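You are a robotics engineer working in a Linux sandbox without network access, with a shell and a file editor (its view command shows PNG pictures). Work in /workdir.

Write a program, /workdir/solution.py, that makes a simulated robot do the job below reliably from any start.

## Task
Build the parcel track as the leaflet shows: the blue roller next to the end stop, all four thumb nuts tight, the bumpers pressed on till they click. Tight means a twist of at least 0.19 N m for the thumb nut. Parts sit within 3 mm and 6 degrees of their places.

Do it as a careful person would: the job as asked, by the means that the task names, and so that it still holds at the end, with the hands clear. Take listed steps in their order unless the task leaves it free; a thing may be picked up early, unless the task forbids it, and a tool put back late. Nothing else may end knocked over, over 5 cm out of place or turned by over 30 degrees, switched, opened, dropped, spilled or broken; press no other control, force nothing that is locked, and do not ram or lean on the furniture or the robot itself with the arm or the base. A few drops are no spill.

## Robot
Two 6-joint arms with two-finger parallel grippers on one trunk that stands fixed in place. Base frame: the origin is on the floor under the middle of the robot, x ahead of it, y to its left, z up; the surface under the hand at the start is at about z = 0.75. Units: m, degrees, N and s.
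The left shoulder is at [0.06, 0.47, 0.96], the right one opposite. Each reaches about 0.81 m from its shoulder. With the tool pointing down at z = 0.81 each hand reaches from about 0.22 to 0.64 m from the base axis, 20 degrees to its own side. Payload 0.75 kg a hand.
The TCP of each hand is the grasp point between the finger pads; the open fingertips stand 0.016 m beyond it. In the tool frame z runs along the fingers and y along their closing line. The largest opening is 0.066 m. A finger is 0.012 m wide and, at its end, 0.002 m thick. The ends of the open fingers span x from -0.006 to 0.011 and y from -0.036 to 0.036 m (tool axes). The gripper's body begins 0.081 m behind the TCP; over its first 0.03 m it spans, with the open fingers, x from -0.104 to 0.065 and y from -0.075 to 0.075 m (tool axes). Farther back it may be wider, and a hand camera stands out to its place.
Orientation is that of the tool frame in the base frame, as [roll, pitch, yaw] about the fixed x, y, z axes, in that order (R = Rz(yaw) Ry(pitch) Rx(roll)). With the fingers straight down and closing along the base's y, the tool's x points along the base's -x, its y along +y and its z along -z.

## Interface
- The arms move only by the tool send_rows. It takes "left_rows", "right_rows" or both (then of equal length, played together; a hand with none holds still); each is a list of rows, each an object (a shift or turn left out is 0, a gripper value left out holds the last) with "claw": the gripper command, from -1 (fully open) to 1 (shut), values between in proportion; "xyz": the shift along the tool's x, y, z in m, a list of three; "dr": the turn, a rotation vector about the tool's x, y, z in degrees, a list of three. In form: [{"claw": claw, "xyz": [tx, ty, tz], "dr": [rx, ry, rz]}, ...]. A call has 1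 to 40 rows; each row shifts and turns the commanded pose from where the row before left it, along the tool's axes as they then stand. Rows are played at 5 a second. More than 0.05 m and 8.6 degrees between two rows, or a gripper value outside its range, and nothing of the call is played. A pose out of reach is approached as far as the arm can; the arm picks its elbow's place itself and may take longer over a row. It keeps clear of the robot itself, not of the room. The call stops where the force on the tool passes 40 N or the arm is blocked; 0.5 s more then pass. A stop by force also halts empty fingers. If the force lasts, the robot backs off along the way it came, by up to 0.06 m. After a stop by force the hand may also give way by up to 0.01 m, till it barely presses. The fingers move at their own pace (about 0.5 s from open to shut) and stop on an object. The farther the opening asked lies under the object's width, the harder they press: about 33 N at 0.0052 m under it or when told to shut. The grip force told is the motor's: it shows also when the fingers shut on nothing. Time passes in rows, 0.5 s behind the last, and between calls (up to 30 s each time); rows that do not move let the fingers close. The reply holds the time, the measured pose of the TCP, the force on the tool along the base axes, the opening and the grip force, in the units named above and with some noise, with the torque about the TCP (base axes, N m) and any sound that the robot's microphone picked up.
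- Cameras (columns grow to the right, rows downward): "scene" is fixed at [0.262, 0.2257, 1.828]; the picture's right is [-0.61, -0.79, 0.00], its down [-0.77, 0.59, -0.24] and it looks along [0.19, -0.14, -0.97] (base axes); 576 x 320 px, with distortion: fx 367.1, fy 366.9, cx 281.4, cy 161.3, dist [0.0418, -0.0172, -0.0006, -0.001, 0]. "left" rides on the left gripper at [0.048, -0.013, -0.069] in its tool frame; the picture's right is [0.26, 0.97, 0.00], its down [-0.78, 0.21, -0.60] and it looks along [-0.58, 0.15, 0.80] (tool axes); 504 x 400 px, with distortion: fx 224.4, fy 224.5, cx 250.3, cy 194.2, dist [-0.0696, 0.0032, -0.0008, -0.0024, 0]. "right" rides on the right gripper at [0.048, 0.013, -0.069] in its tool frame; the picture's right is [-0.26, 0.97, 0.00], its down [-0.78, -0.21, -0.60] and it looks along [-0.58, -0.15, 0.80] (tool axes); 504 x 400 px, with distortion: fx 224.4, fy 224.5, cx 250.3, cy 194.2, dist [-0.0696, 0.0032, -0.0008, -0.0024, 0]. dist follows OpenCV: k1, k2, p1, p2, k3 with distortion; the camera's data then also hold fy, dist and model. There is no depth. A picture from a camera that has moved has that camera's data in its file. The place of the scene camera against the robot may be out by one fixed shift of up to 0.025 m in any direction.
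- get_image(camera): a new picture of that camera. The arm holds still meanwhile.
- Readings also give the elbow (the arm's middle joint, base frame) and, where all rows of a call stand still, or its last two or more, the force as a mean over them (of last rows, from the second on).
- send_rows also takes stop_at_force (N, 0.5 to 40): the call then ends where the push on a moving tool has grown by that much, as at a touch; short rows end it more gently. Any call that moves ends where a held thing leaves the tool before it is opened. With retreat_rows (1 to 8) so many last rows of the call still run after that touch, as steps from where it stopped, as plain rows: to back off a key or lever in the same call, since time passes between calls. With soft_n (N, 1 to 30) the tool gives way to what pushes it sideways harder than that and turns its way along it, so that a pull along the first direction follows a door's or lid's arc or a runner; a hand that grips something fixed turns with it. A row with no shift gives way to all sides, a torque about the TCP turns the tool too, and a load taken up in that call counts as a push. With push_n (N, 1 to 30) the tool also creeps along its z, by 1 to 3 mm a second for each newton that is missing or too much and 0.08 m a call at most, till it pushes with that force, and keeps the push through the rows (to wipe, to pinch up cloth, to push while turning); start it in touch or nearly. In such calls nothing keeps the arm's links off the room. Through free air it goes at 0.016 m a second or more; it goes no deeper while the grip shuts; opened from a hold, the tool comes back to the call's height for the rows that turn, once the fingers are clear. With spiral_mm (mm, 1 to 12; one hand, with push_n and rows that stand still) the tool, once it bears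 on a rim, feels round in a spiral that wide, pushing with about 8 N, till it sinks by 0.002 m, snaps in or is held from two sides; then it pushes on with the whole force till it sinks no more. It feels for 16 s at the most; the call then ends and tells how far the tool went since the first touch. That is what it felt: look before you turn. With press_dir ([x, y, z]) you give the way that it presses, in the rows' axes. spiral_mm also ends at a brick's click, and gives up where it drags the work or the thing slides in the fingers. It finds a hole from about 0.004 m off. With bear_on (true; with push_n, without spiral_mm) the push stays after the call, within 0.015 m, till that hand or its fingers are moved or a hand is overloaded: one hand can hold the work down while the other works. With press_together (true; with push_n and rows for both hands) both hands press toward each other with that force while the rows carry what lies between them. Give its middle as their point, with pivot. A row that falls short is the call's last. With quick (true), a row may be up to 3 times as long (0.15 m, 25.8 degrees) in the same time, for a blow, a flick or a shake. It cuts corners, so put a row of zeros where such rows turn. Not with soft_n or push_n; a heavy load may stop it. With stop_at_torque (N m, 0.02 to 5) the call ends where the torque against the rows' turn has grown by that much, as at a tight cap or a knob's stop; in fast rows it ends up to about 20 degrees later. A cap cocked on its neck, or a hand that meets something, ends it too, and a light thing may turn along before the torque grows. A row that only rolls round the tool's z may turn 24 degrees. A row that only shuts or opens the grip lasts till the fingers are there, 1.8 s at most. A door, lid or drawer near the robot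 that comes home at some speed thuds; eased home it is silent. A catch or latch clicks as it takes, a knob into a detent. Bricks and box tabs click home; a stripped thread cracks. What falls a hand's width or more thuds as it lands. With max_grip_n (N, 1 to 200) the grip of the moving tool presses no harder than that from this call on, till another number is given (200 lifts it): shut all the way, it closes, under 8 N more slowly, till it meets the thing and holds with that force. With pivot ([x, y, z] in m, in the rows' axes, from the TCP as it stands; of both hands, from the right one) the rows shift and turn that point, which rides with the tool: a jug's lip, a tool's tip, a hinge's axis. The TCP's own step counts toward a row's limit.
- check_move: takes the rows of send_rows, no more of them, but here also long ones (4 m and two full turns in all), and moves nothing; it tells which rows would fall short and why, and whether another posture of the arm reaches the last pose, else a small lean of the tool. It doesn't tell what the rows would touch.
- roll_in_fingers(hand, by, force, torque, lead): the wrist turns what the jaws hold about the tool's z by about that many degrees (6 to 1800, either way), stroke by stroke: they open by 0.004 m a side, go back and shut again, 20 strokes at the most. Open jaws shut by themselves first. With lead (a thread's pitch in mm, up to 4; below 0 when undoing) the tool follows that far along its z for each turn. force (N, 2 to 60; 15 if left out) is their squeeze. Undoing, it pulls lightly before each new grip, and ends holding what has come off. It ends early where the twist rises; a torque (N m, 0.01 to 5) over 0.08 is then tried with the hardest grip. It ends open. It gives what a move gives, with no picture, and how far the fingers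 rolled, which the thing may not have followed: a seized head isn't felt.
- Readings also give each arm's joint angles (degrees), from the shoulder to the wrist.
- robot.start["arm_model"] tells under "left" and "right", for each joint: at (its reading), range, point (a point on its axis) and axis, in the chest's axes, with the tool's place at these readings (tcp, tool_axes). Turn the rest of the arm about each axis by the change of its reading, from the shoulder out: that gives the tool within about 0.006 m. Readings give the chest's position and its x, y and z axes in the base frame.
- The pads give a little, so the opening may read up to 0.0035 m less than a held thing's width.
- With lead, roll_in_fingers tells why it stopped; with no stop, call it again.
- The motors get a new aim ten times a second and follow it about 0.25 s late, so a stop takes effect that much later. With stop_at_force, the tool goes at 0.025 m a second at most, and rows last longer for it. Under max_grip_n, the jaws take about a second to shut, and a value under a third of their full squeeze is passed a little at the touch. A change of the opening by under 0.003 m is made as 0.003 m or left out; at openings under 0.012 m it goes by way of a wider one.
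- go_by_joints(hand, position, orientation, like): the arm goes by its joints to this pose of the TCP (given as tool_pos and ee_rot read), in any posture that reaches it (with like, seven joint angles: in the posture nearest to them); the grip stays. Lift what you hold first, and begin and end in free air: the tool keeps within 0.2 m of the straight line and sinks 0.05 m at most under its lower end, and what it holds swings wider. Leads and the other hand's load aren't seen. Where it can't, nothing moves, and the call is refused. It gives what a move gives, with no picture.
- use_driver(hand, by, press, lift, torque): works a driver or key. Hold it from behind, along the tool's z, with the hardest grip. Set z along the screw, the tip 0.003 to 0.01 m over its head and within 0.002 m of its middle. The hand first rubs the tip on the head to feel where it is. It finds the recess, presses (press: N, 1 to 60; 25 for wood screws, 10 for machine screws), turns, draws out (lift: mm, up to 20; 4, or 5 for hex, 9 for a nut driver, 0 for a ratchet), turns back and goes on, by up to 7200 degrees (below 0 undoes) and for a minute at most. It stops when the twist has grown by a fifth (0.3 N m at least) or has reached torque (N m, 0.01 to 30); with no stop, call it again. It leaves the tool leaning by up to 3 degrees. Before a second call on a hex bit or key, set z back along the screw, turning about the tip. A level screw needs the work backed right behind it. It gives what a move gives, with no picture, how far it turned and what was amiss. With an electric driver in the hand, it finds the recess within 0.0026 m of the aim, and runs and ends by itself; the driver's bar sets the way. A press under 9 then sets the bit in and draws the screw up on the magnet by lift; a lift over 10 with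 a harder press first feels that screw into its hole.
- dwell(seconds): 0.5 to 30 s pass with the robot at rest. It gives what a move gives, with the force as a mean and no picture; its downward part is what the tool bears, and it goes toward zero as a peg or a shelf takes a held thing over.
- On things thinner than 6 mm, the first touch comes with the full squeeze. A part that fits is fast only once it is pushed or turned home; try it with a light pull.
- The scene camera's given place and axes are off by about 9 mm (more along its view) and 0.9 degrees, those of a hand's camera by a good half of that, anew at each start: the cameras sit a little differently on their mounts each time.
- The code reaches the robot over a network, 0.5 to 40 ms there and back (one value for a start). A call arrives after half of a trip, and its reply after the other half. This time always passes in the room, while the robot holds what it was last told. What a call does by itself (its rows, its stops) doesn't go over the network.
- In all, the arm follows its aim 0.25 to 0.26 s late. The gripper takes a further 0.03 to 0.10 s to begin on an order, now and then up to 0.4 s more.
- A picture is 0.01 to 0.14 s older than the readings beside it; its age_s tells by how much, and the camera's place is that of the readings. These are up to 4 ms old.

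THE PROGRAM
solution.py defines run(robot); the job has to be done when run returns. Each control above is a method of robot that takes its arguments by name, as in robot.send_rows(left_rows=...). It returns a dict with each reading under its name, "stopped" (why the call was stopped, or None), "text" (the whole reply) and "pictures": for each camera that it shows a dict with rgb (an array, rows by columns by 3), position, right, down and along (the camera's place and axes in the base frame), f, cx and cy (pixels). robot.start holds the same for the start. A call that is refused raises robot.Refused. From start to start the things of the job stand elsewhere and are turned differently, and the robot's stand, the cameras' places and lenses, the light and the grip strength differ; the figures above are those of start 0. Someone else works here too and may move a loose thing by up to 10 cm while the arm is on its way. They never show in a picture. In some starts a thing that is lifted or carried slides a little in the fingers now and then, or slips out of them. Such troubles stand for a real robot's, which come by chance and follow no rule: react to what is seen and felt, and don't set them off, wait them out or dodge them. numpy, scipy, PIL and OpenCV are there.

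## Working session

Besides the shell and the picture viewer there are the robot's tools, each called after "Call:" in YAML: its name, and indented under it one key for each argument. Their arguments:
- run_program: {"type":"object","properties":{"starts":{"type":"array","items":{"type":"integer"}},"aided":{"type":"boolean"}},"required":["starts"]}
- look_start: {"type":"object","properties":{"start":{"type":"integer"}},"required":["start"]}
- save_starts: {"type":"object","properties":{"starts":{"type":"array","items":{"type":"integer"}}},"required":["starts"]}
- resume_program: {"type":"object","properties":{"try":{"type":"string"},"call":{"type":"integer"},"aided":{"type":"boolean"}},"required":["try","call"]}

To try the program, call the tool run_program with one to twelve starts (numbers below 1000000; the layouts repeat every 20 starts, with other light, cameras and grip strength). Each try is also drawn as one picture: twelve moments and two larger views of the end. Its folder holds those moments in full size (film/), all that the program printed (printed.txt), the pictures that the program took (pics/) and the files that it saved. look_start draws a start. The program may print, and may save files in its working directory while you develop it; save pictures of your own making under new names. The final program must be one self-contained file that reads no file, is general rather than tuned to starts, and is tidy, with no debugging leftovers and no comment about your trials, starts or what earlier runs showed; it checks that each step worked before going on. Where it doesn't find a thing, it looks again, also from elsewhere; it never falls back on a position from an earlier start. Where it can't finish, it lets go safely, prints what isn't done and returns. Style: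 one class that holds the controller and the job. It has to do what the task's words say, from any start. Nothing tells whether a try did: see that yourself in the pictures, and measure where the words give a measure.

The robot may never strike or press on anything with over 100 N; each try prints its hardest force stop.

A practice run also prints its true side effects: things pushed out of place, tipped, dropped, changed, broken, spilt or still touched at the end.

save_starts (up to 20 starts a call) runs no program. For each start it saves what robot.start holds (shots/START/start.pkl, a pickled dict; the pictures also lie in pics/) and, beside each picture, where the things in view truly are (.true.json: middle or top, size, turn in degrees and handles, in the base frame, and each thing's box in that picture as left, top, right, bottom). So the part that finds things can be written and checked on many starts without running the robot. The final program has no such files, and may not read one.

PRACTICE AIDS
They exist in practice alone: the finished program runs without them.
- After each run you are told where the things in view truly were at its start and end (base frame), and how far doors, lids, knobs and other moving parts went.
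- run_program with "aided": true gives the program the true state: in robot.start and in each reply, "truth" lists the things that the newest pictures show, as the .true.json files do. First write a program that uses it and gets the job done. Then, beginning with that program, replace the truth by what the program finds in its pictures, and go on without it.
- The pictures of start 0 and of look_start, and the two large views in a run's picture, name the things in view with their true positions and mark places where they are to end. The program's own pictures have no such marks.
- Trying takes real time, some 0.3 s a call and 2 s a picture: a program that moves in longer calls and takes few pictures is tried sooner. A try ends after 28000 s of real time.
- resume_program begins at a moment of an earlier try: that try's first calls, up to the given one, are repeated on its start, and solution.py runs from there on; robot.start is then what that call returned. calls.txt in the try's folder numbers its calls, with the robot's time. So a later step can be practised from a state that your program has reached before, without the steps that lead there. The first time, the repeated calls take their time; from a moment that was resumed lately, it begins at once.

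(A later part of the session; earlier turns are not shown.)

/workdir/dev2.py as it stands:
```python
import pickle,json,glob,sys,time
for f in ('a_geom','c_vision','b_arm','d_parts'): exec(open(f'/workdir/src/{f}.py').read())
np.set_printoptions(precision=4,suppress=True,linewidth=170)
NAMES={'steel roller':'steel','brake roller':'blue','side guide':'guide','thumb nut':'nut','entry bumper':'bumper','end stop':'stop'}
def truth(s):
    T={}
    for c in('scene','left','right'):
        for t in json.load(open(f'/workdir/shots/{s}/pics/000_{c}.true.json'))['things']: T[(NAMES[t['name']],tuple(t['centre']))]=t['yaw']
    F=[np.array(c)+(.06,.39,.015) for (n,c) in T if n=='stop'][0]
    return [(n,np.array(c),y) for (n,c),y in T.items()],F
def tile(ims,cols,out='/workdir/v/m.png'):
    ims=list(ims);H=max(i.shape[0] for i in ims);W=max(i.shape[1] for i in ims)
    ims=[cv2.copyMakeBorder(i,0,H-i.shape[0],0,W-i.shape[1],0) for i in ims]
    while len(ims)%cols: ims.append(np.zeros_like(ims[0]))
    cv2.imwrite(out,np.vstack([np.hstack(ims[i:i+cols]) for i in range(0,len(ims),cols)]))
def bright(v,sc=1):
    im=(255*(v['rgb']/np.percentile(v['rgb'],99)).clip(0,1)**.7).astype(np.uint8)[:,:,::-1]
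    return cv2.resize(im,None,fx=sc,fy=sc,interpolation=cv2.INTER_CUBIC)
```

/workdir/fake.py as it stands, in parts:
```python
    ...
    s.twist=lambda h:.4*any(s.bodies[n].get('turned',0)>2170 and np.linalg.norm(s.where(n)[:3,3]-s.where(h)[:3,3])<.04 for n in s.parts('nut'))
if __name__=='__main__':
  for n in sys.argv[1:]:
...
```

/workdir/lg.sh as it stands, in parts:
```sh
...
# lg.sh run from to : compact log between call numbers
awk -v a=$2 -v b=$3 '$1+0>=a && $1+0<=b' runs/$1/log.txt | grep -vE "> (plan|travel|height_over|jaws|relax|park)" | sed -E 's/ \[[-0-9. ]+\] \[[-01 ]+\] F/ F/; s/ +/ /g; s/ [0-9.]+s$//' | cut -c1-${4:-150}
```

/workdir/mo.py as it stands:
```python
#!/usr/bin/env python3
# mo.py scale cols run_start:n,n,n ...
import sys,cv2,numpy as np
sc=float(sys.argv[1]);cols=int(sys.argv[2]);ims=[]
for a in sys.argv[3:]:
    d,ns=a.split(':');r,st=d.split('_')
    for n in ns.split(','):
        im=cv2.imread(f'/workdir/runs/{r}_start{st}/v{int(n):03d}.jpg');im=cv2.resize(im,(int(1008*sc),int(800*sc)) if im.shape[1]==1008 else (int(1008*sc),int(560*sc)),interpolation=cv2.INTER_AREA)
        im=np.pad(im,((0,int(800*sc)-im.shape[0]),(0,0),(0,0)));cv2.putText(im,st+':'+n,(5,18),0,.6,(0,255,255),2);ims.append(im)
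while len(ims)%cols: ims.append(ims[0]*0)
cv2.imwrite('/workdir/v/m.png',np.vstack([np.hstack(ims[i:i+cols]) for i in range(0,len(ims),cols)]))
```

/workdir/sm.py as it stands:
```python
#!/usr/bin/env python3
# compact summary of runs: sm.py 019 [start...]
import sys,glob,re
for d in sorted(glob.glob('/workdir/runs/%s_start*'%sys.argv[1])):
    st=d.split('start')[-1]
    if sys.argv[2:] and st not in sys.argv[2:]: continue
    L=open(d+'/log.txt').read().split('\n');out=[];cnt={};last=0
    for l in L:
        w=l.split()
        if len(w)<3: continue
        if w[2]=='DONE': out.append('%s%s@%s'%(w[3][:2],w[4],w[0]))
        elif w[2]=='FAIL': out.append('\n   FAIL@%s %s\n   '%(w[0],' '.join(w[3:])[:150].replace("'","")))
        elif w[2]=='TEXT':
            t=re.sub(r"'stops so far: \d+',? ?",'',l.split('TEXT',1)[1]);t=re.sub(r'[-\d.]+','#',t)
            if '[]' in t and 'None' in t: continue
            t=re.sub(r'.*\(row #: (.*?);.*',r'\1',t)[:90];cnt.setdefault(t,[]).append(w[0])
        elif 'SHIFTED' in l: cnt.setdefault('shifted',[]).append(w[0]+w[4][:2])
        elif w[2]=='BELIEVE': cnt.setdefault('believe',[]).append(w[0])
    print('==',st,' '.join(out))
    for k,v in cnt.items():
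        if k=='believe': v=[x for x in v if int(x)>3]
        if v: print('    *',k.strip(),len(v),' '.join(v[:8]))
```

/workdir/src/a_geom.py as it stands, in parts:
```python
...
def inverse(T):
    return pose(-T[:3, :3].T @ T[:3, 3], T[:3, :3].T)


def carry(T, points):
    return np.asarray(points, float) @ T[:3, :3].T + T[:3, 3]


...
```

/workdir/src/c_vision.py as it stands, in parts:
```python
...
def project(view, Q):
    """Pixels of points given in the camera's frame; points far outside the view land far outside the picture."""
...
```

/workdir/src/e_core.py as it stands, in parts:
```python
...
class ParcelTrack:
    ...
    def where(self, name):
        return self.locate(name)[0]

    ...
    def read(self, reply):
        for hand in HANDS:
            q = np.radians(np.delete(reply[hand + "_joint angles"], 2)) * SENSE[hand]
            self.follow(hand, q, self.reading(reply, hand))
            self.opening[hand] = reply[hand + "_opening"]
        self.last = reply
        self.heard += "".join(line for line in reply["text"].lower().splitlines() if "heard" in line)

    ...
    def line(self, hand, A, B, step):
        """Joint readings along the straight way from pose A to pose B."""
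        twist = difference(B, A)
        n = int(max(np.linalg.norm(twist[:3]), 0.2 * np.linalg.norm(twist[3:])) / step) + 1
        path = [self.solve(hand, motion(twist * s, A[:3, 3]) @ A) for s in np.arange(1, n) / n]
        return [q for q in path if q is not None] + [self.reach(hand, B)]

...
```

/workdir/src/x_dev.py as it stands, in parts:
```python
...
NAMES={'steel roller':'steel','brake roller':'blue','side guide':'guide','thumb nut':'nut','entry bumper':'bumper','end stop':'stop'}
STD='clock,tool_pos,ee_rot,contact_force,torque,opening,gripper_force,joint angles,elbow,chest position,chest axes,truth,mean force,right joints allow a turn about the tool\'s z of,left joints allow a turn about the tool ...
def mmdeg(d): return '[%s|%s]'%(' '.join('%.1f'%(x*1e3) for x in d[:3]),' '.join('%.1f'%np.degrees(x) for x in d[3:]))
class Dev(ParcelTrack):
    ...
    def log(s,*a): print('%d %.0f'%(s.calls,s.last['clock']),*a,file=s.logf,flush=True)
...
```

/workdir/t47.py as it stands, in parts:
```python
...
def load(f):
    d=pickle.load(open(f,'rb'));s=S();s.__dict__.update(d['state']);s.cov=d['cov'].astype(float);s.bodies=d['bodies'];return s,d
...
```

```bash
cd /workdir && ./sm.py 023 && grep -vE "drive|> (plan|travel|height_over|jaws|relax|park|sits|face|grip|seize|pick|fetch)|  plan|op 0" runs/023_start42/log.txt | sed -E 's/ +/ /g; s/ [0-9.]+s$//' | cut -c1-130 | head -120
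```

```text
== 42 bl1@259 st1@285 gu1@325 gu2@352
    * shifted 1 242bl
204 416 STEP 7 blue [ 0. -0.138 -0.008] 0
204 416 > fit_long blue 1
207 430 v057 l frame ok 0.43 130 [-1.3 -0.3 -0.2|0.0 0.0 -0.1] far 0.5
207 430 v057 l blue 1 ok 0.66 147 [0.6 -2.9 -0.6|-0.3 0.0 -0.2] far 1.9 [-2.4 2.4 -0. ]
211 437 > hand_over left right blue 1
213 443 v058 l frame ok 0.50 170 [0.0 -0.9 0.4|-0.1 -0.1 -0.1] far 0.7
213 443 v058 l blue 1 ok 0.66 149 [0.4 0.6 0.0|0.0 -0.0 0.2] far 1.0 [-2.8 1.8 1. ]
216 452 v059 r frame ok 0.56 78 [-0.9 0.9 -0.4|0.1 0.1 -0.0] far 0.9
216 452 v059 r blue 1 ok 0.58 77 [-0.7 -1.4 0.8|0.0 0.1 0.1] far 1.9 [-3.2 2. 0.1]
223 468 > thread right blue 1 0.012
223 468 > line_up right blue 1 0.012
225 485 face left dist 230 [ 0.25 -0.94 -0.23] [-35. 64. 38. -61. 40. 67.]
226 485 v060 l frame NO 0.38 109 [1.2 0.1 0.7|-0.1 0.0 0.2] far 1.0
226 485 v060 l blue 1 ok 0.59 88 [-0.1 0.0 1.1|-0.1 -0.6 0.4] far 0.6 [-2.8 1.2 1.1]
227 485 v061 r frame ok 0.68 87 [1.8 0.7 1.0|0.2 -0.3 0.1] far 1.6
227 485 v061 r blue 1 ok 0.60 127 [-1.2 -0.2 -0.3|-0.0 0.4 -0.7] far 1.6 [-4.8 0.9 0.1]
231 489 v062 l frame ok 0.41 95 [-0.9 -0.7 -0.8|-0.1 0.3 0.1] far 2.1
231 489 v062 l blue 1 ok 0.52 88 [0.9 0.2 0.3|0.0 -0.3 0.0] far 0.9 [-3.9 0.2 0.4]
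232 489 v063 r frame ok 0.83 70 [0.5 0.2 0.6|0.0 -0.1 0.1] far 1.2
232 489 v063 r blue 1 ok 0.44 107 [0.2 -0.0 -0.3|-0.0 0.1 0.0] far 1.0 [-3.2 0.3 1.2]
238 494 v064 l frame NO 0.40 98 [-0.1 -0.1 -0.1|0.0 0.0 -0.1] far 0.7
238 494 v064 l blue 1 ok 0.50 84 [-0.4 -0.2 -0.2|-0.0 -0.1 -0.0] far 0.4 [-3.9 0.3 1.1]
239 494 v065 r frame ok 0.74 76 [-0.1 -0.3 -0.0|-0.1 -0.0 0.1] far 0.7
239 494 v065 r blue 1 ok 0.56 131 [-0.9 -0.0 -0.1|-0.0 0.2 0.0] far 1.9 [-4. 0.8 0.4]
242 498 v066 l frame NO 0.39 94 [-0.3 -0.0 -0.5|-0.0 0.1 -0.0] far 1.3
242 498 v066 l blue 1 ok 0.50 55 [0.7 -0.1 1.8|0.0 -6.1 -0.5] far 0.8 SHIFTED [-3.1 0.5 -1.1]
243 498 v067 r frame ok 0.79 65 [0.3 0.2 0.0|0.1 -0.0 -0.0] far 1.0
243 498 v067 r blue 1 ok 0.60 129 [-1.5 0.0 0.5|-0.0 -0.2 0.4] far 2.2 [-4. 0.9 -0.7]
243 498 height_over 18.7
243 498 height_over 18.7
246 501 v068 l frame ok 0.43 102 [-0.5 -0.2 -0.1|0.0 0.1 -0.1] far 1.6
246 501 v068 l blue 1 ok 0.56 89 [0.5 -0.0 1.0|-0.0 -0.6 0.0] far 0.6 [-4.4 0.5 1. ]
247 501 v069 r frame ok 0.76 77 [0.8 0.2 0.6|0.0 -0.2 0.0] far 1.1
247 501 v069 r blue 1 ok 0.50 122 [-0.1 -0.0 -0.3|-0.0 0.1 0.0] far 0.9 [-4. 0.5 0.8]
250 505 v070 l frame NO 0.40 106 [-0.1 -0.1 0.0|0.0 0.0 -0.0] far 0.8
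250 505 v070 l blue 1 ok 0.70 50 [-0.1 0.2 -0.4|0.0 0.4 0.0] far 0.4 [-4.4 0.4 0.3]
251 505 v071 r frame ok 0.77 81 [0.1 0.2 0.4|0.0 -0.0 0.0] far 0.6
251 505 v071 r blue 1 ok 0.51 123 [-0.4 -0.0 0.0|-0.0 -0.1 0.0] far 0.9 [-4.3 0.6 0.2]
251 505 height_over 1.9
253 507 v072 l frame ok 0.40 109 [-0.1 -0.1 -0.0|0.0 0.0 -0.0] far 0.6
253 507 v072 l blue 1 ok 0.65 45 [0.1 0.0 -0.3|0.0 0.4 0.0] far 0.3 [-4.3 0.7 -0. ]
254 507 v073 r frame ok 0.85 81 [0.2 0.1 -0.0|0.1 0.0 -0.0] far 1.0
254 507 v073 r blue 1 ok 0.49 126 [0.1 -0.0 0.3|0.0 -0.0 0.0] far 0.9 [-4. 0.9 0. ]
254 507 height_over 0.2
254 507 > release right blue 1 frame
257 512 > confirm right blue 1
258 512 v074 l frame ok 0.41 112 [0.0 -0.1 0.1|0.0 0.0 -0.0] far 0.7
258 512 v074 l blue 1 ok 0.71 59 [0.1 0.0 0.2|-0.0 0.1 0.0] far 0.3 [-4.8 -0.8 0.1]
258 512 sits True [-0.1 0. 0.3 0.1 0.1 0. ]
259 520 DONE blue 1 {'centre': [0.612, -0.177, 0.796], 'yaw': -90.0, 'tilt': 90, 'foot_top_z': [0.779, 0.813]}
259 520 CHECKPOINT 07
259 520 STEP 8 stop [ 0. -0.182 0.005] 0
259 520 > fit_long stop 1
261 524 v075 r frame NO 0.17 2 [-0.2 -0.1 -0.3|-0.0 0.0 0.0] far 0.1
261 524 v075 r stop 1 ok 0.98 111 [1.0 0.4 0.0|-1.0 -0.1 0.6] far 2.6 [-4.7 1.6 -0. ]
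266 531 > thread right stop 1 0.026
266 531 > line_up right stop 1 0.026
268 542 face left dist 270 [ 0.25 -0.94 -0.23] [-36. 61. 41. -60. 40. 66.]
269 542 v076 l frame ok 0.47 135 [0.9 -0.4 0.6|-0.1 -0.1 0.1] far 0.9
269 542 v076 l stop 1 ok 0.98 67 [0.7 -2.1 1.2|-0.4 0.3 -0.6] far 1.5 [-2.6 -1.1 0.6]
270 542 v077 r frame ok 0.65 68 [2.4 -0.0 1.4|0.2 -0.2 -0.4] far 1.6
270 542 v077 r stop 1 ok 0.86 79 [0.2 0.2 -0.9|0.2 -0.1 0.9] far 2.0 [-2.6 -1.1 0.3]
272 545 v078 l frame ok 0.51 138 [0.1 0.0 -0.1|0.0 0.0 0.0] far 0.5
272 545 v078 l stop 1 ok 0.92 73 [0.1 -0.8 -0.3|-0.1 0.0 -0.1] far 1.0 [-2.3 -1.5 0.6]
273 545 v079 r frame ok 0.67 51 [0.4 -0.4 -0.1|-0.0 -0.0 -0.1] far 0.9
273 545 v079 r stop 1 ok 0.91 81 [0.1 0.1 -0.2|0.1 0.0 0.0] far 0.7 [-2. -1. 0.7]
276 548 v080 l frame ok 0.56 135 [0.1 0.1 -0.1|0.0 -0.0 0.0] far 0.5
276 548 v080 l stop 1 ok 0.87 31 [0.0 -0.6 0.2|-0.1 0.4 -0.0] far 0.8 [-2.8 -1.7 0. ]
277 548 v081 r frame ok 0.67 30 [0.2 -0.3 -0.4|-0.0 -0.0 -0.0] far 0.8
277 548 v081 r stop 1 ok 0.88 84 [-0.0 -0.0 -0.4|-0.0 0.4 0.0] far 1.1 [-2.5 -1.3 -0.5]
277 548 height_over 16.4
279 550 v082 l frame ok 0.55 135 [0.1 0.1 -0.1|0.0 0.0 0.0] far 0.6
279 550 v082 l stop 1 ok 0.87 82 [-0.4 -0.6 -1.3|-0.1 0.0 -0.0] far 1.3 [-2.5 -1.6 -1.3]
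280 550 v083 r frame NO 0.38 18 [-0.2 -0.2 -0.5|-0.0 0.1 -0.0] far 0.7
280 550 v083 r stop 1 ok 0.84 80 [-0.1 -0.2 -0.2|-0.0 0.1 0.0] far 1.2 [-1.9 -1.6 -1. ]
280 550 height_over -0.7
280 550 > release right stop 1 frame
283 555 > confirm right stop 1
284 555 v084 l frame ok 0.57 140 [0.1 0.0 0.1|-0.0 0.0 0.0] far 0.4
284 555 v084 l stop 1 ok 0.93 94 [0.9 -0.6 -1.2|0.1 -0.0 -0.3] far 1.7 [-2.5 -0.9 -1.1]
284 555 sits True [-0.9 0. 1.1 0.9 1. 1.1]
285 563 DONE stop 1 {'centre': [0.611, -0.222, 0.809], 'yaw': -90.0, 'tilt': 0, 'foot_top_z': [0.778, 0.84]}
285 563 CHECKPOINT 08
285 563 STEP 9 guide [0.076 0. 0.007] 0
285 563 > fit_long guide 1
288 577 v085 l frame ok 0.50 142 [-0.1 0.2 0.1|-0.1 0.0 0.2] far 0.7
288 577 v085 l guide 1 ok 0.80 166 [-0.3 -0.2 0.1|-0.2 -0.0 -0.0] far 0.7 [-2. 1.2 0. ]
293 584 > hand_over left right guide 1
295 588 v086 l frame ok 0.54 66 [-0.2 -0.1 -0.1|-0.1 0.1 0.1] far 0.6
295 588 v086 l guide 1 ok 0.65 78 [-0.4 -0.0 -0.3|-0.3 -0.0 -0.4] far 0.8 [-2.7 1.2 -0.4]
298 596 v087 r frame ok 0.64 128 [0.1 0.4 -1.0|-0.2 0.0 -0.0] far 1.4
298 596 v087 r guide 1 ok 0.79 146 [-0.0 -1.7 0.9|0.3 -0.7 -0.1] far 2.1 [-2. 0.4 0. ]
305 612 > thread right guide 1 0.0095
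305 612 > line_up right guide 1 0.0095
307 624 face left dist 170 [ 0.9 0. -0.43] [-43. 50. 55. 43. 46. -73.]
308 624 v088 l frame ok 0.56 169 [1.3 1.1 1.1|-0.0 -0.1 0.3] far 1.0
308 624 v088 l guide 1 ok 0.79 189 [1.1 -0.3 -3.5|-1.1 -0.7 -1.6] far 1.9 [-4.1 0.2 -0.1]
309 624 v089 r frame ok 0.50 44 [-0.6 -0.2 -0.1|-0.1 0.1 -0.1] far 1.0
309 624 v089 r guide 1 ok 0.74 133 [0.3 -0.0 -0.3|0.6 0.2 1.6] far 2.6 [-2.6 -0.3 -0.9]
313 629 v090 l frame ok 0.54 154 [-0.0 0.1 0.1|-0.0 -0.0 0.0] far 0.4
313 629 v090 l guide 1 ok 0.84 197 [0.8 0.1 -0.5|-0.1 -0.1 -0.3] far 1.1 [-1.5 -0.3 -1.2]
314 629 v091 r frame ok 0.58 49 [-0.0 0.3 0.2|0.0 -0.0 -0.0] far 0.7
314 629 v091 r guide 1 ok 0.77 139 [-0.3 -0.0 0.2|0.1 0.1 0.2] far 0.9 [-1.6 -0.2 -1.1]
319 634 v092 l frame ok 0.75 190 [-0.3 0.0 -0.1|0.1 -0.0 -0.1] far 1.2
319 634 v092 l guide 1 ok 0.81 195 [0.9 -0.2 0.2|-0.1 -0.2 -0.3] far 1.0 [-1.4 0. -0.6]
320 634 v093 r frame ok 0.41 29 [0.4 -0.0 0.2|-0.0 -0.1 0.0] far 1.3
320 634 v093 r guide 1 ok 0.58 119 [-0.3 -0.0 0.4|0.1 0.0 0.1] far 0.9 [-1.6 -0.3 -0.3]
320 634 height_over -1.9
320 634 > release right guide 1 frame
323 639 > confirm right guide 1
324 639 v094 l frame ok 0.71 112 [0.1 0.1 0.1|-0.0 0.0 0.0] far 0.5
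324 639 v094 l guide 1 ok 0.75 163 [-0.2 -0.8 0.1|-0.0 0.3 -0.0] far 0.9 [-3.5 0.3 -0. ]
324 639 sits True [ 0.7 0.2 0.1 -0.7 0.1 0. ]
325 647 DONE guide 1 {'centre': [0.687, -0.041, 0.811], 'yaw': -90.0, 'tilt': 0, 'foot_top_z': [0.804, 0.818]}
325 647 CHECKPOINT 09
325 647 STEP 10 guide [-0.076 0. 0.007] 0
325 647 > fit_long guide 2
327 652 v095 r frame ok 0.47 51 [0.6 -0.3 -0.1|-0.3 -0.2 0.2] far 1.1
327 652 v095 r guide 2 ok 1.00 139 [0.2 -1.0 0.4|-0.2 0.0 -0.2] far 1.3 [-3.5 1.3 0.1]
331 659 > thread right guide 2 0.0195
```

```bash
cd /workdir && ./mo.py 0.8 2 023_42:62,66,78,88
```

```text
(no output)
```

View /workdir/v/m.png

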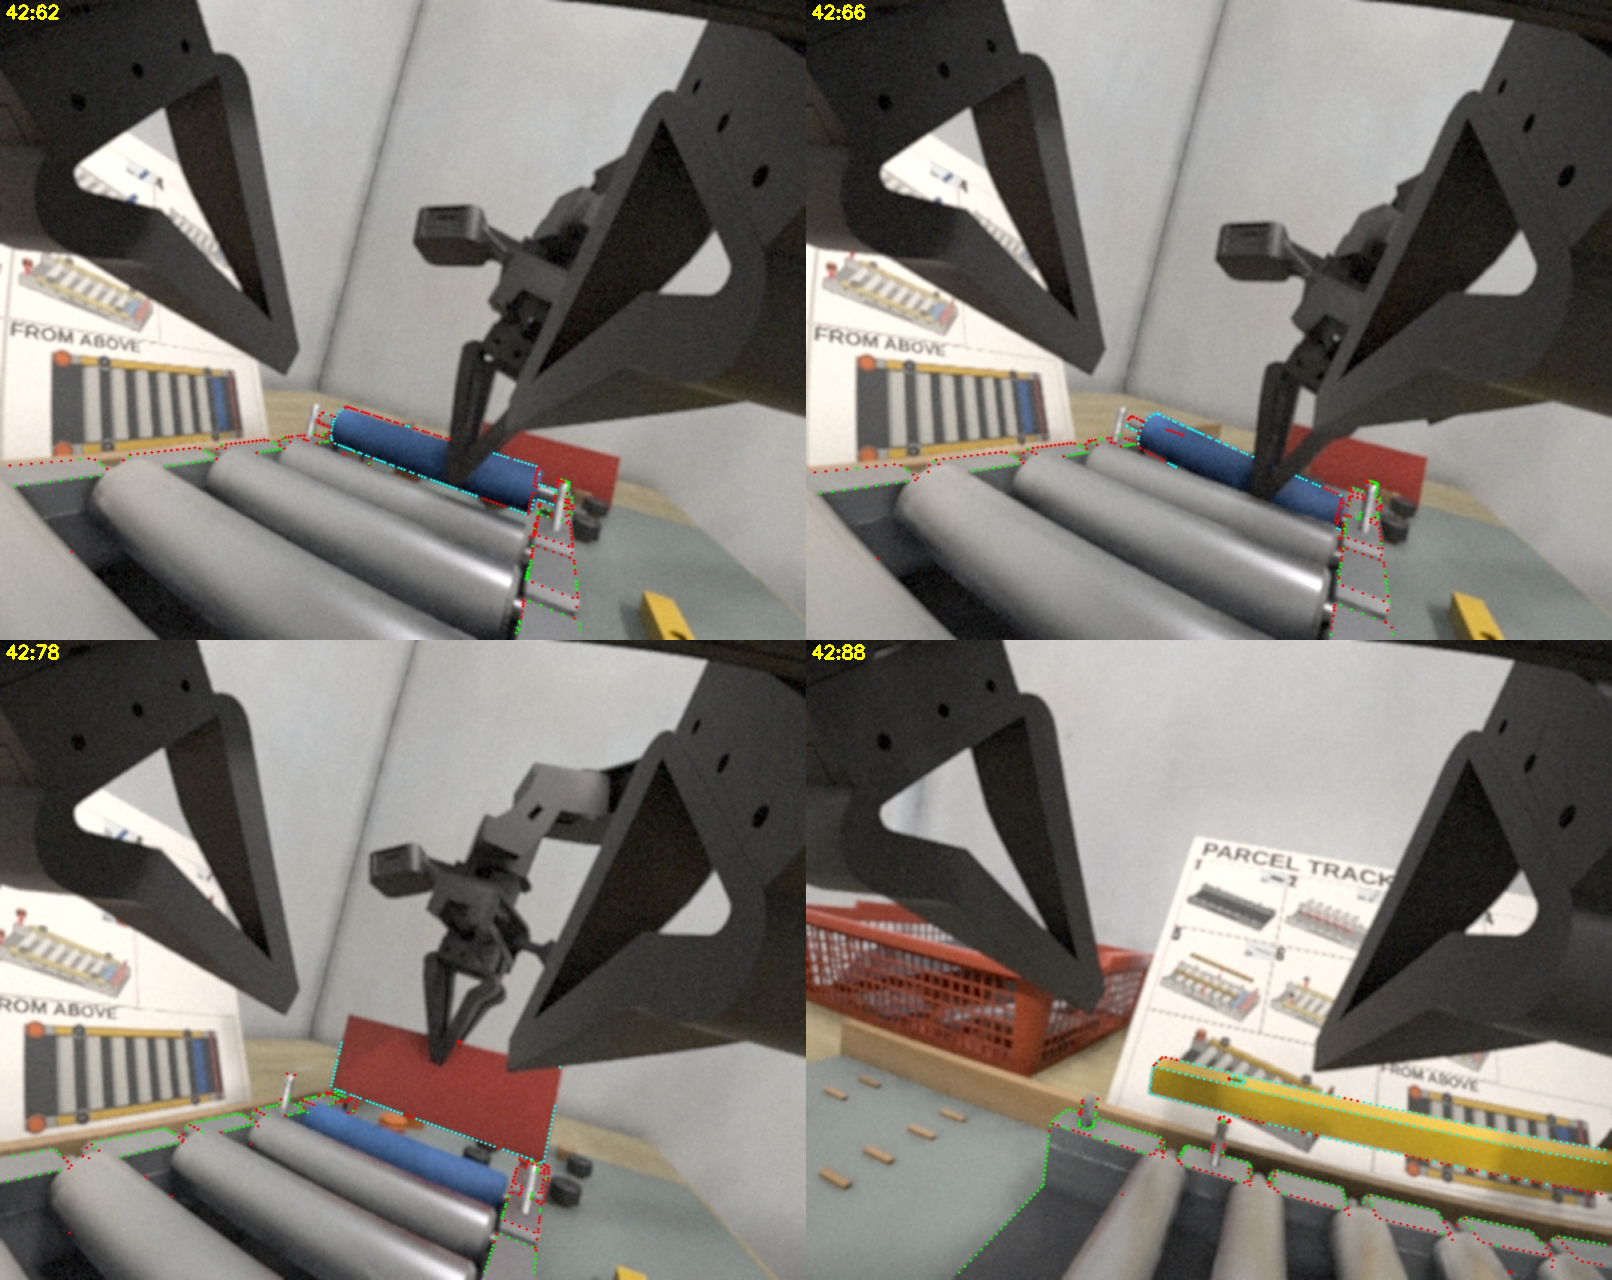

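```bash
cd /workdir && cat > zo.py <<'E'
#!/usr/bin/env python3
# zo.py run_start:n:x0,y0,x1,y1 ... crops of the overlay pictures (2x coordinates), enlarged
import sys,cv2,numpy as np
ims=[]
for a in sys.argv[2:]:
    d,n,b=a.split(':');r,st=d.split('_');x0,y0,x1,y1=map(int,b.split(','))
    im=cv2.imread(f'/workdir/runs/{r}_start{st}/v{int(n):03d}.jpg')[y0:y1,x0:x1];s=float(sys.argv[1]);ims.append(cv2.resize(im,None,fx=s,fy=s,interpolation=cv2.INTER_CUBIC))
W=max(i.shape[1] for i in ims);cv2.imwrite('/workdir/v/m.png',np.vstack([np.pad(i,((0,4),(0,W-i.shape[1]),(0,0))) for i in ims]))
E
chmod +x zo.py; ./zo.py 3 023_42:64:350,480,760,690 023_42:66:350,480,760,690; grep -E "^(23[0-9]|24[0-3]) .*drive" runs/023_start42/log.txt | sed -E 's/ +/ /g' | cut -c1-150; python3 - <<'E'
import pickle
for n in (60,62,64,66,68,70):
    d=pickle.load(open('/workdir/runs/023_start42/v%03d.pkl'%n,'rb'))
    print(n,[(t['name'][:7],t['centre'],t['yaw'],t['tilt']) for t in d['truth'] if t['name'] in('brake roller','track frame')],d['bodies']['frame']['pose'][:3,3].round(4))
E
```

```text
230 489 drive r 1 [0.1 0.8 -0.0|0.0 -0.2 0.2] [ 0.07 0.02 0.02 -0.08 -0.18 -0.05] [-1 1 0 -1 1 1] F [-0.8, -0.6, 1.2]
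233 491 drive r 1 [-1.5 -0.8 -1.2|-0.3 0.4 0.3] [ 0.02 0.01 0.13 0.02 0.3 -0.31] [-1 -1 0 1 1 -1] F [7.4, 5.2, -4.4]
234 492 drive r 1 [1.8 1.1 3.6|0.2 -0.2 0.0] [-0.03 -0.04 -0.62 0.15 0.36 -0.16] [ 0 0 -1 0 -1 1] F [0.2, 1.0, -5.1]
235 492 drive r 1 [1.2 1.1 0.9|0.1 -0.2 -0.1] [ 0.06 0.14 -0.41 -0.1 0.09 0.24] [ 1 1 1 -1 -1 1] F [0.8, -0.2, 0.8]
236 493 drive r 1 [-0.8 -0.5 -1.7|-0.3 0.0 0.4] [ 0.04 0.05 0.25 -0.22 -0.14 -0.22] [-1 -1 1 0 -1 -1] F [12.2, 7.7, -4.0]
237 494 drive r 1 [-0.5 -0.9 -0.7|-0.3 -0.0 0.1] [ 0.02 -0.05 0.24 -0.29 -0.06 0.08] [-1 -1 -1 1 1 1] F [2.2, 1.2, -5.8]
240 496 drive r 1 [0.3 0.3 2.0|0.1 -0.1 0.0] [ 0. -0.15 -0.11 0.06 0.17 -0.07] [-1 1 -1 1 0 -1] F [-9.4, -5.8, 1.3]
241 498 drive r 4 [0.2 0.4 4.5|0.1 -0.2 -0.1] [ 0.03 -0.47 0.01 0.01 0.24 0.1 ] [ 0 1 1 -1 -1 1] F [-3.6, -0.6, 9.4]
60 [('brake r', [0.609, -0.181, 0.821], -91.0, 90)] [ 0.607  -0.0398  0.804 ]
62 [('brake r', [0.612, -0.177, 0.814], -90.0, 90)] [ 0.6072 -0.0397  0.804 ]
64 [('brake r', [0.61, -0.179, 0.812], -90.0, 90)] [ 0.6073 -0.0397  0.804 ]
66 [('brake r', [0.611, -0.178, 0.806], -87.0, 97)] [ 0.6072 -0.0397  0.804 ]
68 [('brake r', [0.613, -0.178, 0.816], -90.0, 91)] [ 0.6072 -0.0397  0.804 ]
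70 [('brake r', [0.611, -0.178, 0.797], -90.0, 90)] [ 0.6073 -0.0397  0.804 ]
```

View /workdir/v/m.png

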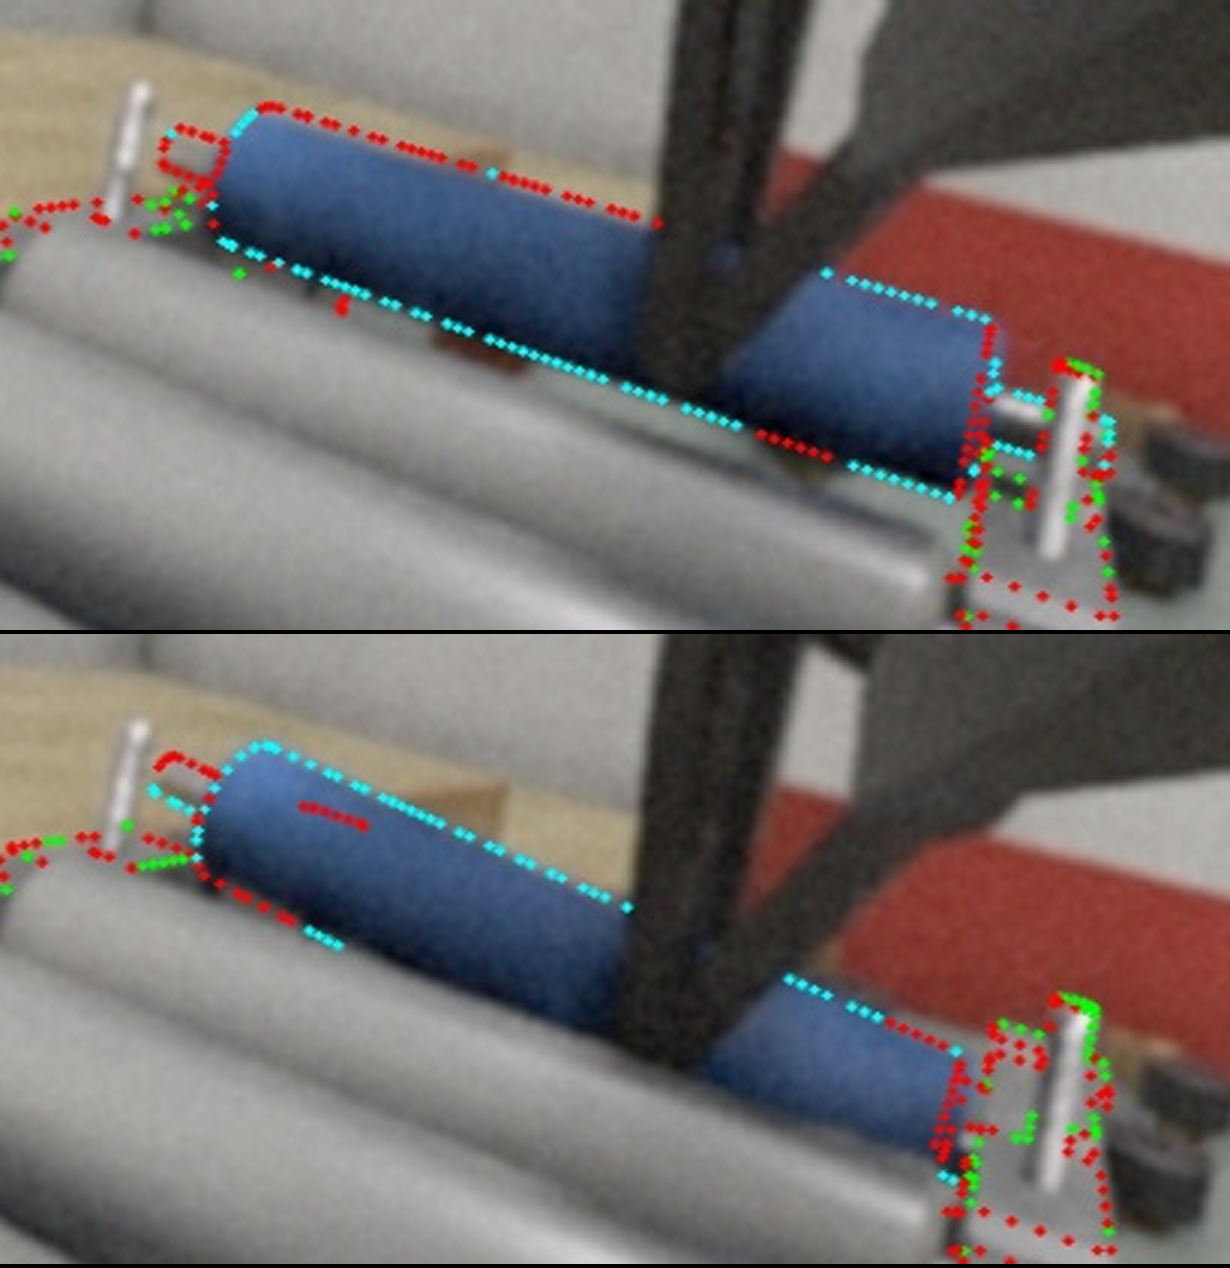

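```bash
cd /workdir && cat > t51.py <<'E'
import glob,pickle,re,numpy as np,sys
FR={k:v for ks,v in (((0,16),(.56,.06)),((1,3),(.56,-.09)),((2,11),(.61,-.04)),((5,),(.61,.01)),((13,15),(.61,.06)),((4,9),(.51,.01)),((6,14,17,18,19),(.51,.06)),((8,),(.51,-.04)),((7,12),(.46,-.04)),((10,),(.46,.06))) for k in ks}
for r in sorted(glob.glob('runs/%s_start*'%sys.argv[1])):
    F=np.array(FR[int(r.split('start')[1])%20]);L=open(r+'/log.txt').read()
    out=[]
    for m in re.finditer(r"DONE (steel|blue|stop|guide) \d \{'centre': \[([-\d.]+), ([-\d.]+)",L):
        dx=float(m[2])-F[0];out.append('%s%+.0f'%(m[1][:2] if m[1]!='stop' else 'SP',1e3*(dx-np.sign(dx)*.076*(m[1]=='guide'))))
    tl=[];prev=None
    for f in sorted(glob.glob(r+'/v*.pkl')):
        d=pickle.load(open(f,'rb'))
        for h,n in d['state']['held'].items():
            if n and n[:2] in('st','bl') and d['eye']==h:
                for t in d['truth']:
                    if 'roller' in t['name'] and .799<t['centre'][2]<.812 and abs(t['tilt']-90)>=2 and abs(t['centre'][0]-F[0])<.01: tl.append('%s:%s%+.0f/%d/%d'%(f[-7:-4],h[0],1e3*(t['centre'][0]-F[0]),t['tilt']-90,t['yaw']))
    print(r[-2:],' '.join(out),'|',' '.join(tl[:8]))
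E
python3 t51.py 021; python3 - <<'E'
import json,glob
t=json.load(open(glob.glob('/workdir/shots/2/pics/*scene*.true.json')[0]))
t=t if isinstance(t,list) else t.get('things',t)
for x in t:
    if x['name'] in('track frame','brake roller'): print(x)
E
```

```text
41 st+1 st-1 st+1 st+1 st+1 st+1 bl+1 SP+2 gu+2 gu+1 | 059:r+1/7/88 060:r+1/2/89 064:r+2/3/89 065:r+2/3/89 066:r+2/4/88 067:r+2/3/89 068:r+3/3/89 070:r+3/3/90
42 st+1 st+1 st+1 st+2 st+2 st+2 bl+2 SP+8 gu+1 gu-1 | 053:r+1/7/-83 062:r+1/7/-87
44 st+0 st+1 st+1 st+1 st+1 st+0 bl+1 SP+1 gu+1 | 
45 st+1 st+1 st+1 st+1 st-1 st+2 bl+2 SP-1 gu+1 gu+0 | 025:l+1/-3/-77 043:r+1/4/-87 044:r+2/4/-87 045:r+2/7/-85 054:r+1/3/-87
46 st+1 st+1 | 031:l+5/-8/-41
47  | 
48 st+1 st+1 st+2 st+1 st+0 st+1 bl+1 SP-1 gu-0 gu+1 | 030:l+2/-3/-75 036:l+1/-3/-71 056:r+1/7/88
50 st+1 st+1 st+1 st+1 st+0 st+1 bl+1 SP+0 | 058:r+1/3/-89
52 st+1 st+2 st+1 st+1 st+2 | 022:r+1/4/-88 033:l+1/-2/-79
53 st+2 st+1 st+2 st+1 st+2 st+2 bl+2 SP+1 gu+1 | 025:l+1/-3/-81 055:r+1/3/-89
55 st+1 st+0 st+1 st+2 st+0 st+1 bl+2 SP+1 gu+1 gu+1 | 020:l+1/-3/-83 049:r+1/3/-86 060:r+1/4/89
56 st+2 st+1 st+1 st+2 st+1 st+1 bl+2 SP+1 gu+1 gu-0 | 
{'name': 'brake roller', 'centre': [0.497, 0.295, 0.771], 'size': [0.026, 0.026, 0.166], 'yaw': 0.0, 'tilt': 90, 'foot_top_z': [0.758, 0.783], 'box': [180, 224, 226, 265]}
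```

```bash
cd /workdir && cat > t52.py <<'E'
from dev3 import *
def plan(f,x0,x1,y0,y1,z,ppm=14):
    s,v=load(f);F=s.where('frame');C=s.where(v['name'])
    xs=np.arange(x0,x1,1e-3/ppm);ys=np.arange(y1,y0,-1e-3/ppm)
    g=np.stack(np.meshgrid(xs,ys,[z]),-1)[:,:,0]
    px=project(v,carry(inverse(C)@F,g)).astype(np.float32)
    im=cv2.remap(v['rgb'],px[...,0],px[...,1],cv2.INTER_CUBIC);im=(255*(im/np.percentile(im,99.5)).clip(0,1)**.7).astype(np.uint8)[:,:,::-1].copy()
    for x in np.arange(np.ceil(x0*500)/500,x1,.002):
        i=int((x-x0)*1e3*ppm);cv2.line(im,(i,0),(i,12),(0,255,255),1)
        if round(x*1e3)%4==0: cv2.putText(im,'%d'%abs(round(x*1e3)),(i-9,26),0,.4,(0,255,255))
    print(f,carry(inverse(F),C[:3,3]))
    return im
if __name__=='__main__':
    import glob
    # hand pictures whose camera is nearly over a roller end
    c=[]
    for f in glob.glob('runs/021_start4[58]/v*.pkl')+glob.glob('runs/021_start5[56]/v*.pkl'):
        d=pickle.load(open(f,'rb'))
        if d['eye']=='scene' or sum(b.get('fitted',False) for b in d['bodies'].values())not in(6,7,8): continue
        p=np.array(d['raw']['position'])-d['bodies']['frame']['pose'][:3,3]
        if abs(abs(p[0])-.066)<.015 and p[2]<.15 and abs(p[1])<.2: c.append((f,p.round(3)))
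    for x in c: print(x)
E
python3 t52.py | head -30
```

```text
('runs/021_start45/v068.pkl', array([-0.074, -0.17 ,  0.107]))
('runs/021_start45/v071.pkl', array([-0.081, -0.171,  0.097]))
('runs/021_start45/v069.pkl', array([-0.077, -0.171,  0.102]))
('runs/021_start45/v070.pkl', array([-0.077, -0.17 ,  0.1  ]))
('runs/021_start45/v072.pkl', array([-0.08 , -0.172,  0.114]))
('runs/021_start45/v067.pkl', array([-0.072, -0.17 ,  0.109]))
('runs/021_start45/v065.pkl', array([-0.072, -0.17 ,  0.128]))
('runs/021_start45/v066.pkl', array([-0.073, -0.17 ,  0.117]))
('runs/021_start48/v068.pkl', array([ 0.066, -0.125,  0.106]))
('runs/021_start48/v067.pkl', array([ 0.067, -0.125,  0.074]))
('runs/021_start48/v065.pkl', array([ 0.067, -0.127,  0.1  ]))
('runs/021_start48/v066.pkl', array([ 0.068, -0.125,  0.09 ]))
('runs/021_start55/v063.pkl', array([-0.081, -0.145,  0.094]))
```

```bash
cd /workdir && cat > t53.py <<'E'
from t52 import *
ims=[plan('runs/021_start48/v065.pkl',.05,.09,-.11,-.03,-.004,12),plan('runs/021_start48/v068.pkl',.05,.09,-.11,-.03,-.004,12),plan('runs/021_start55/v063.pkl',-.09,-.05,-.16,-.08,-.004,12)]
cv2.imwrite('v/m.png',np.hstack([i[:940,:475] for i in ims]))
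E
python3 t53.py
```

```text
runs/021_start48/v065.pkl [ 0.0661 -0.1237  0.0946]
runs/021_start48/v068.pkl [ 0.0654 -0.1231  0.1006]
runs/021_start55/v063.pkl [-0.0819 -0.146   0.0826]
```

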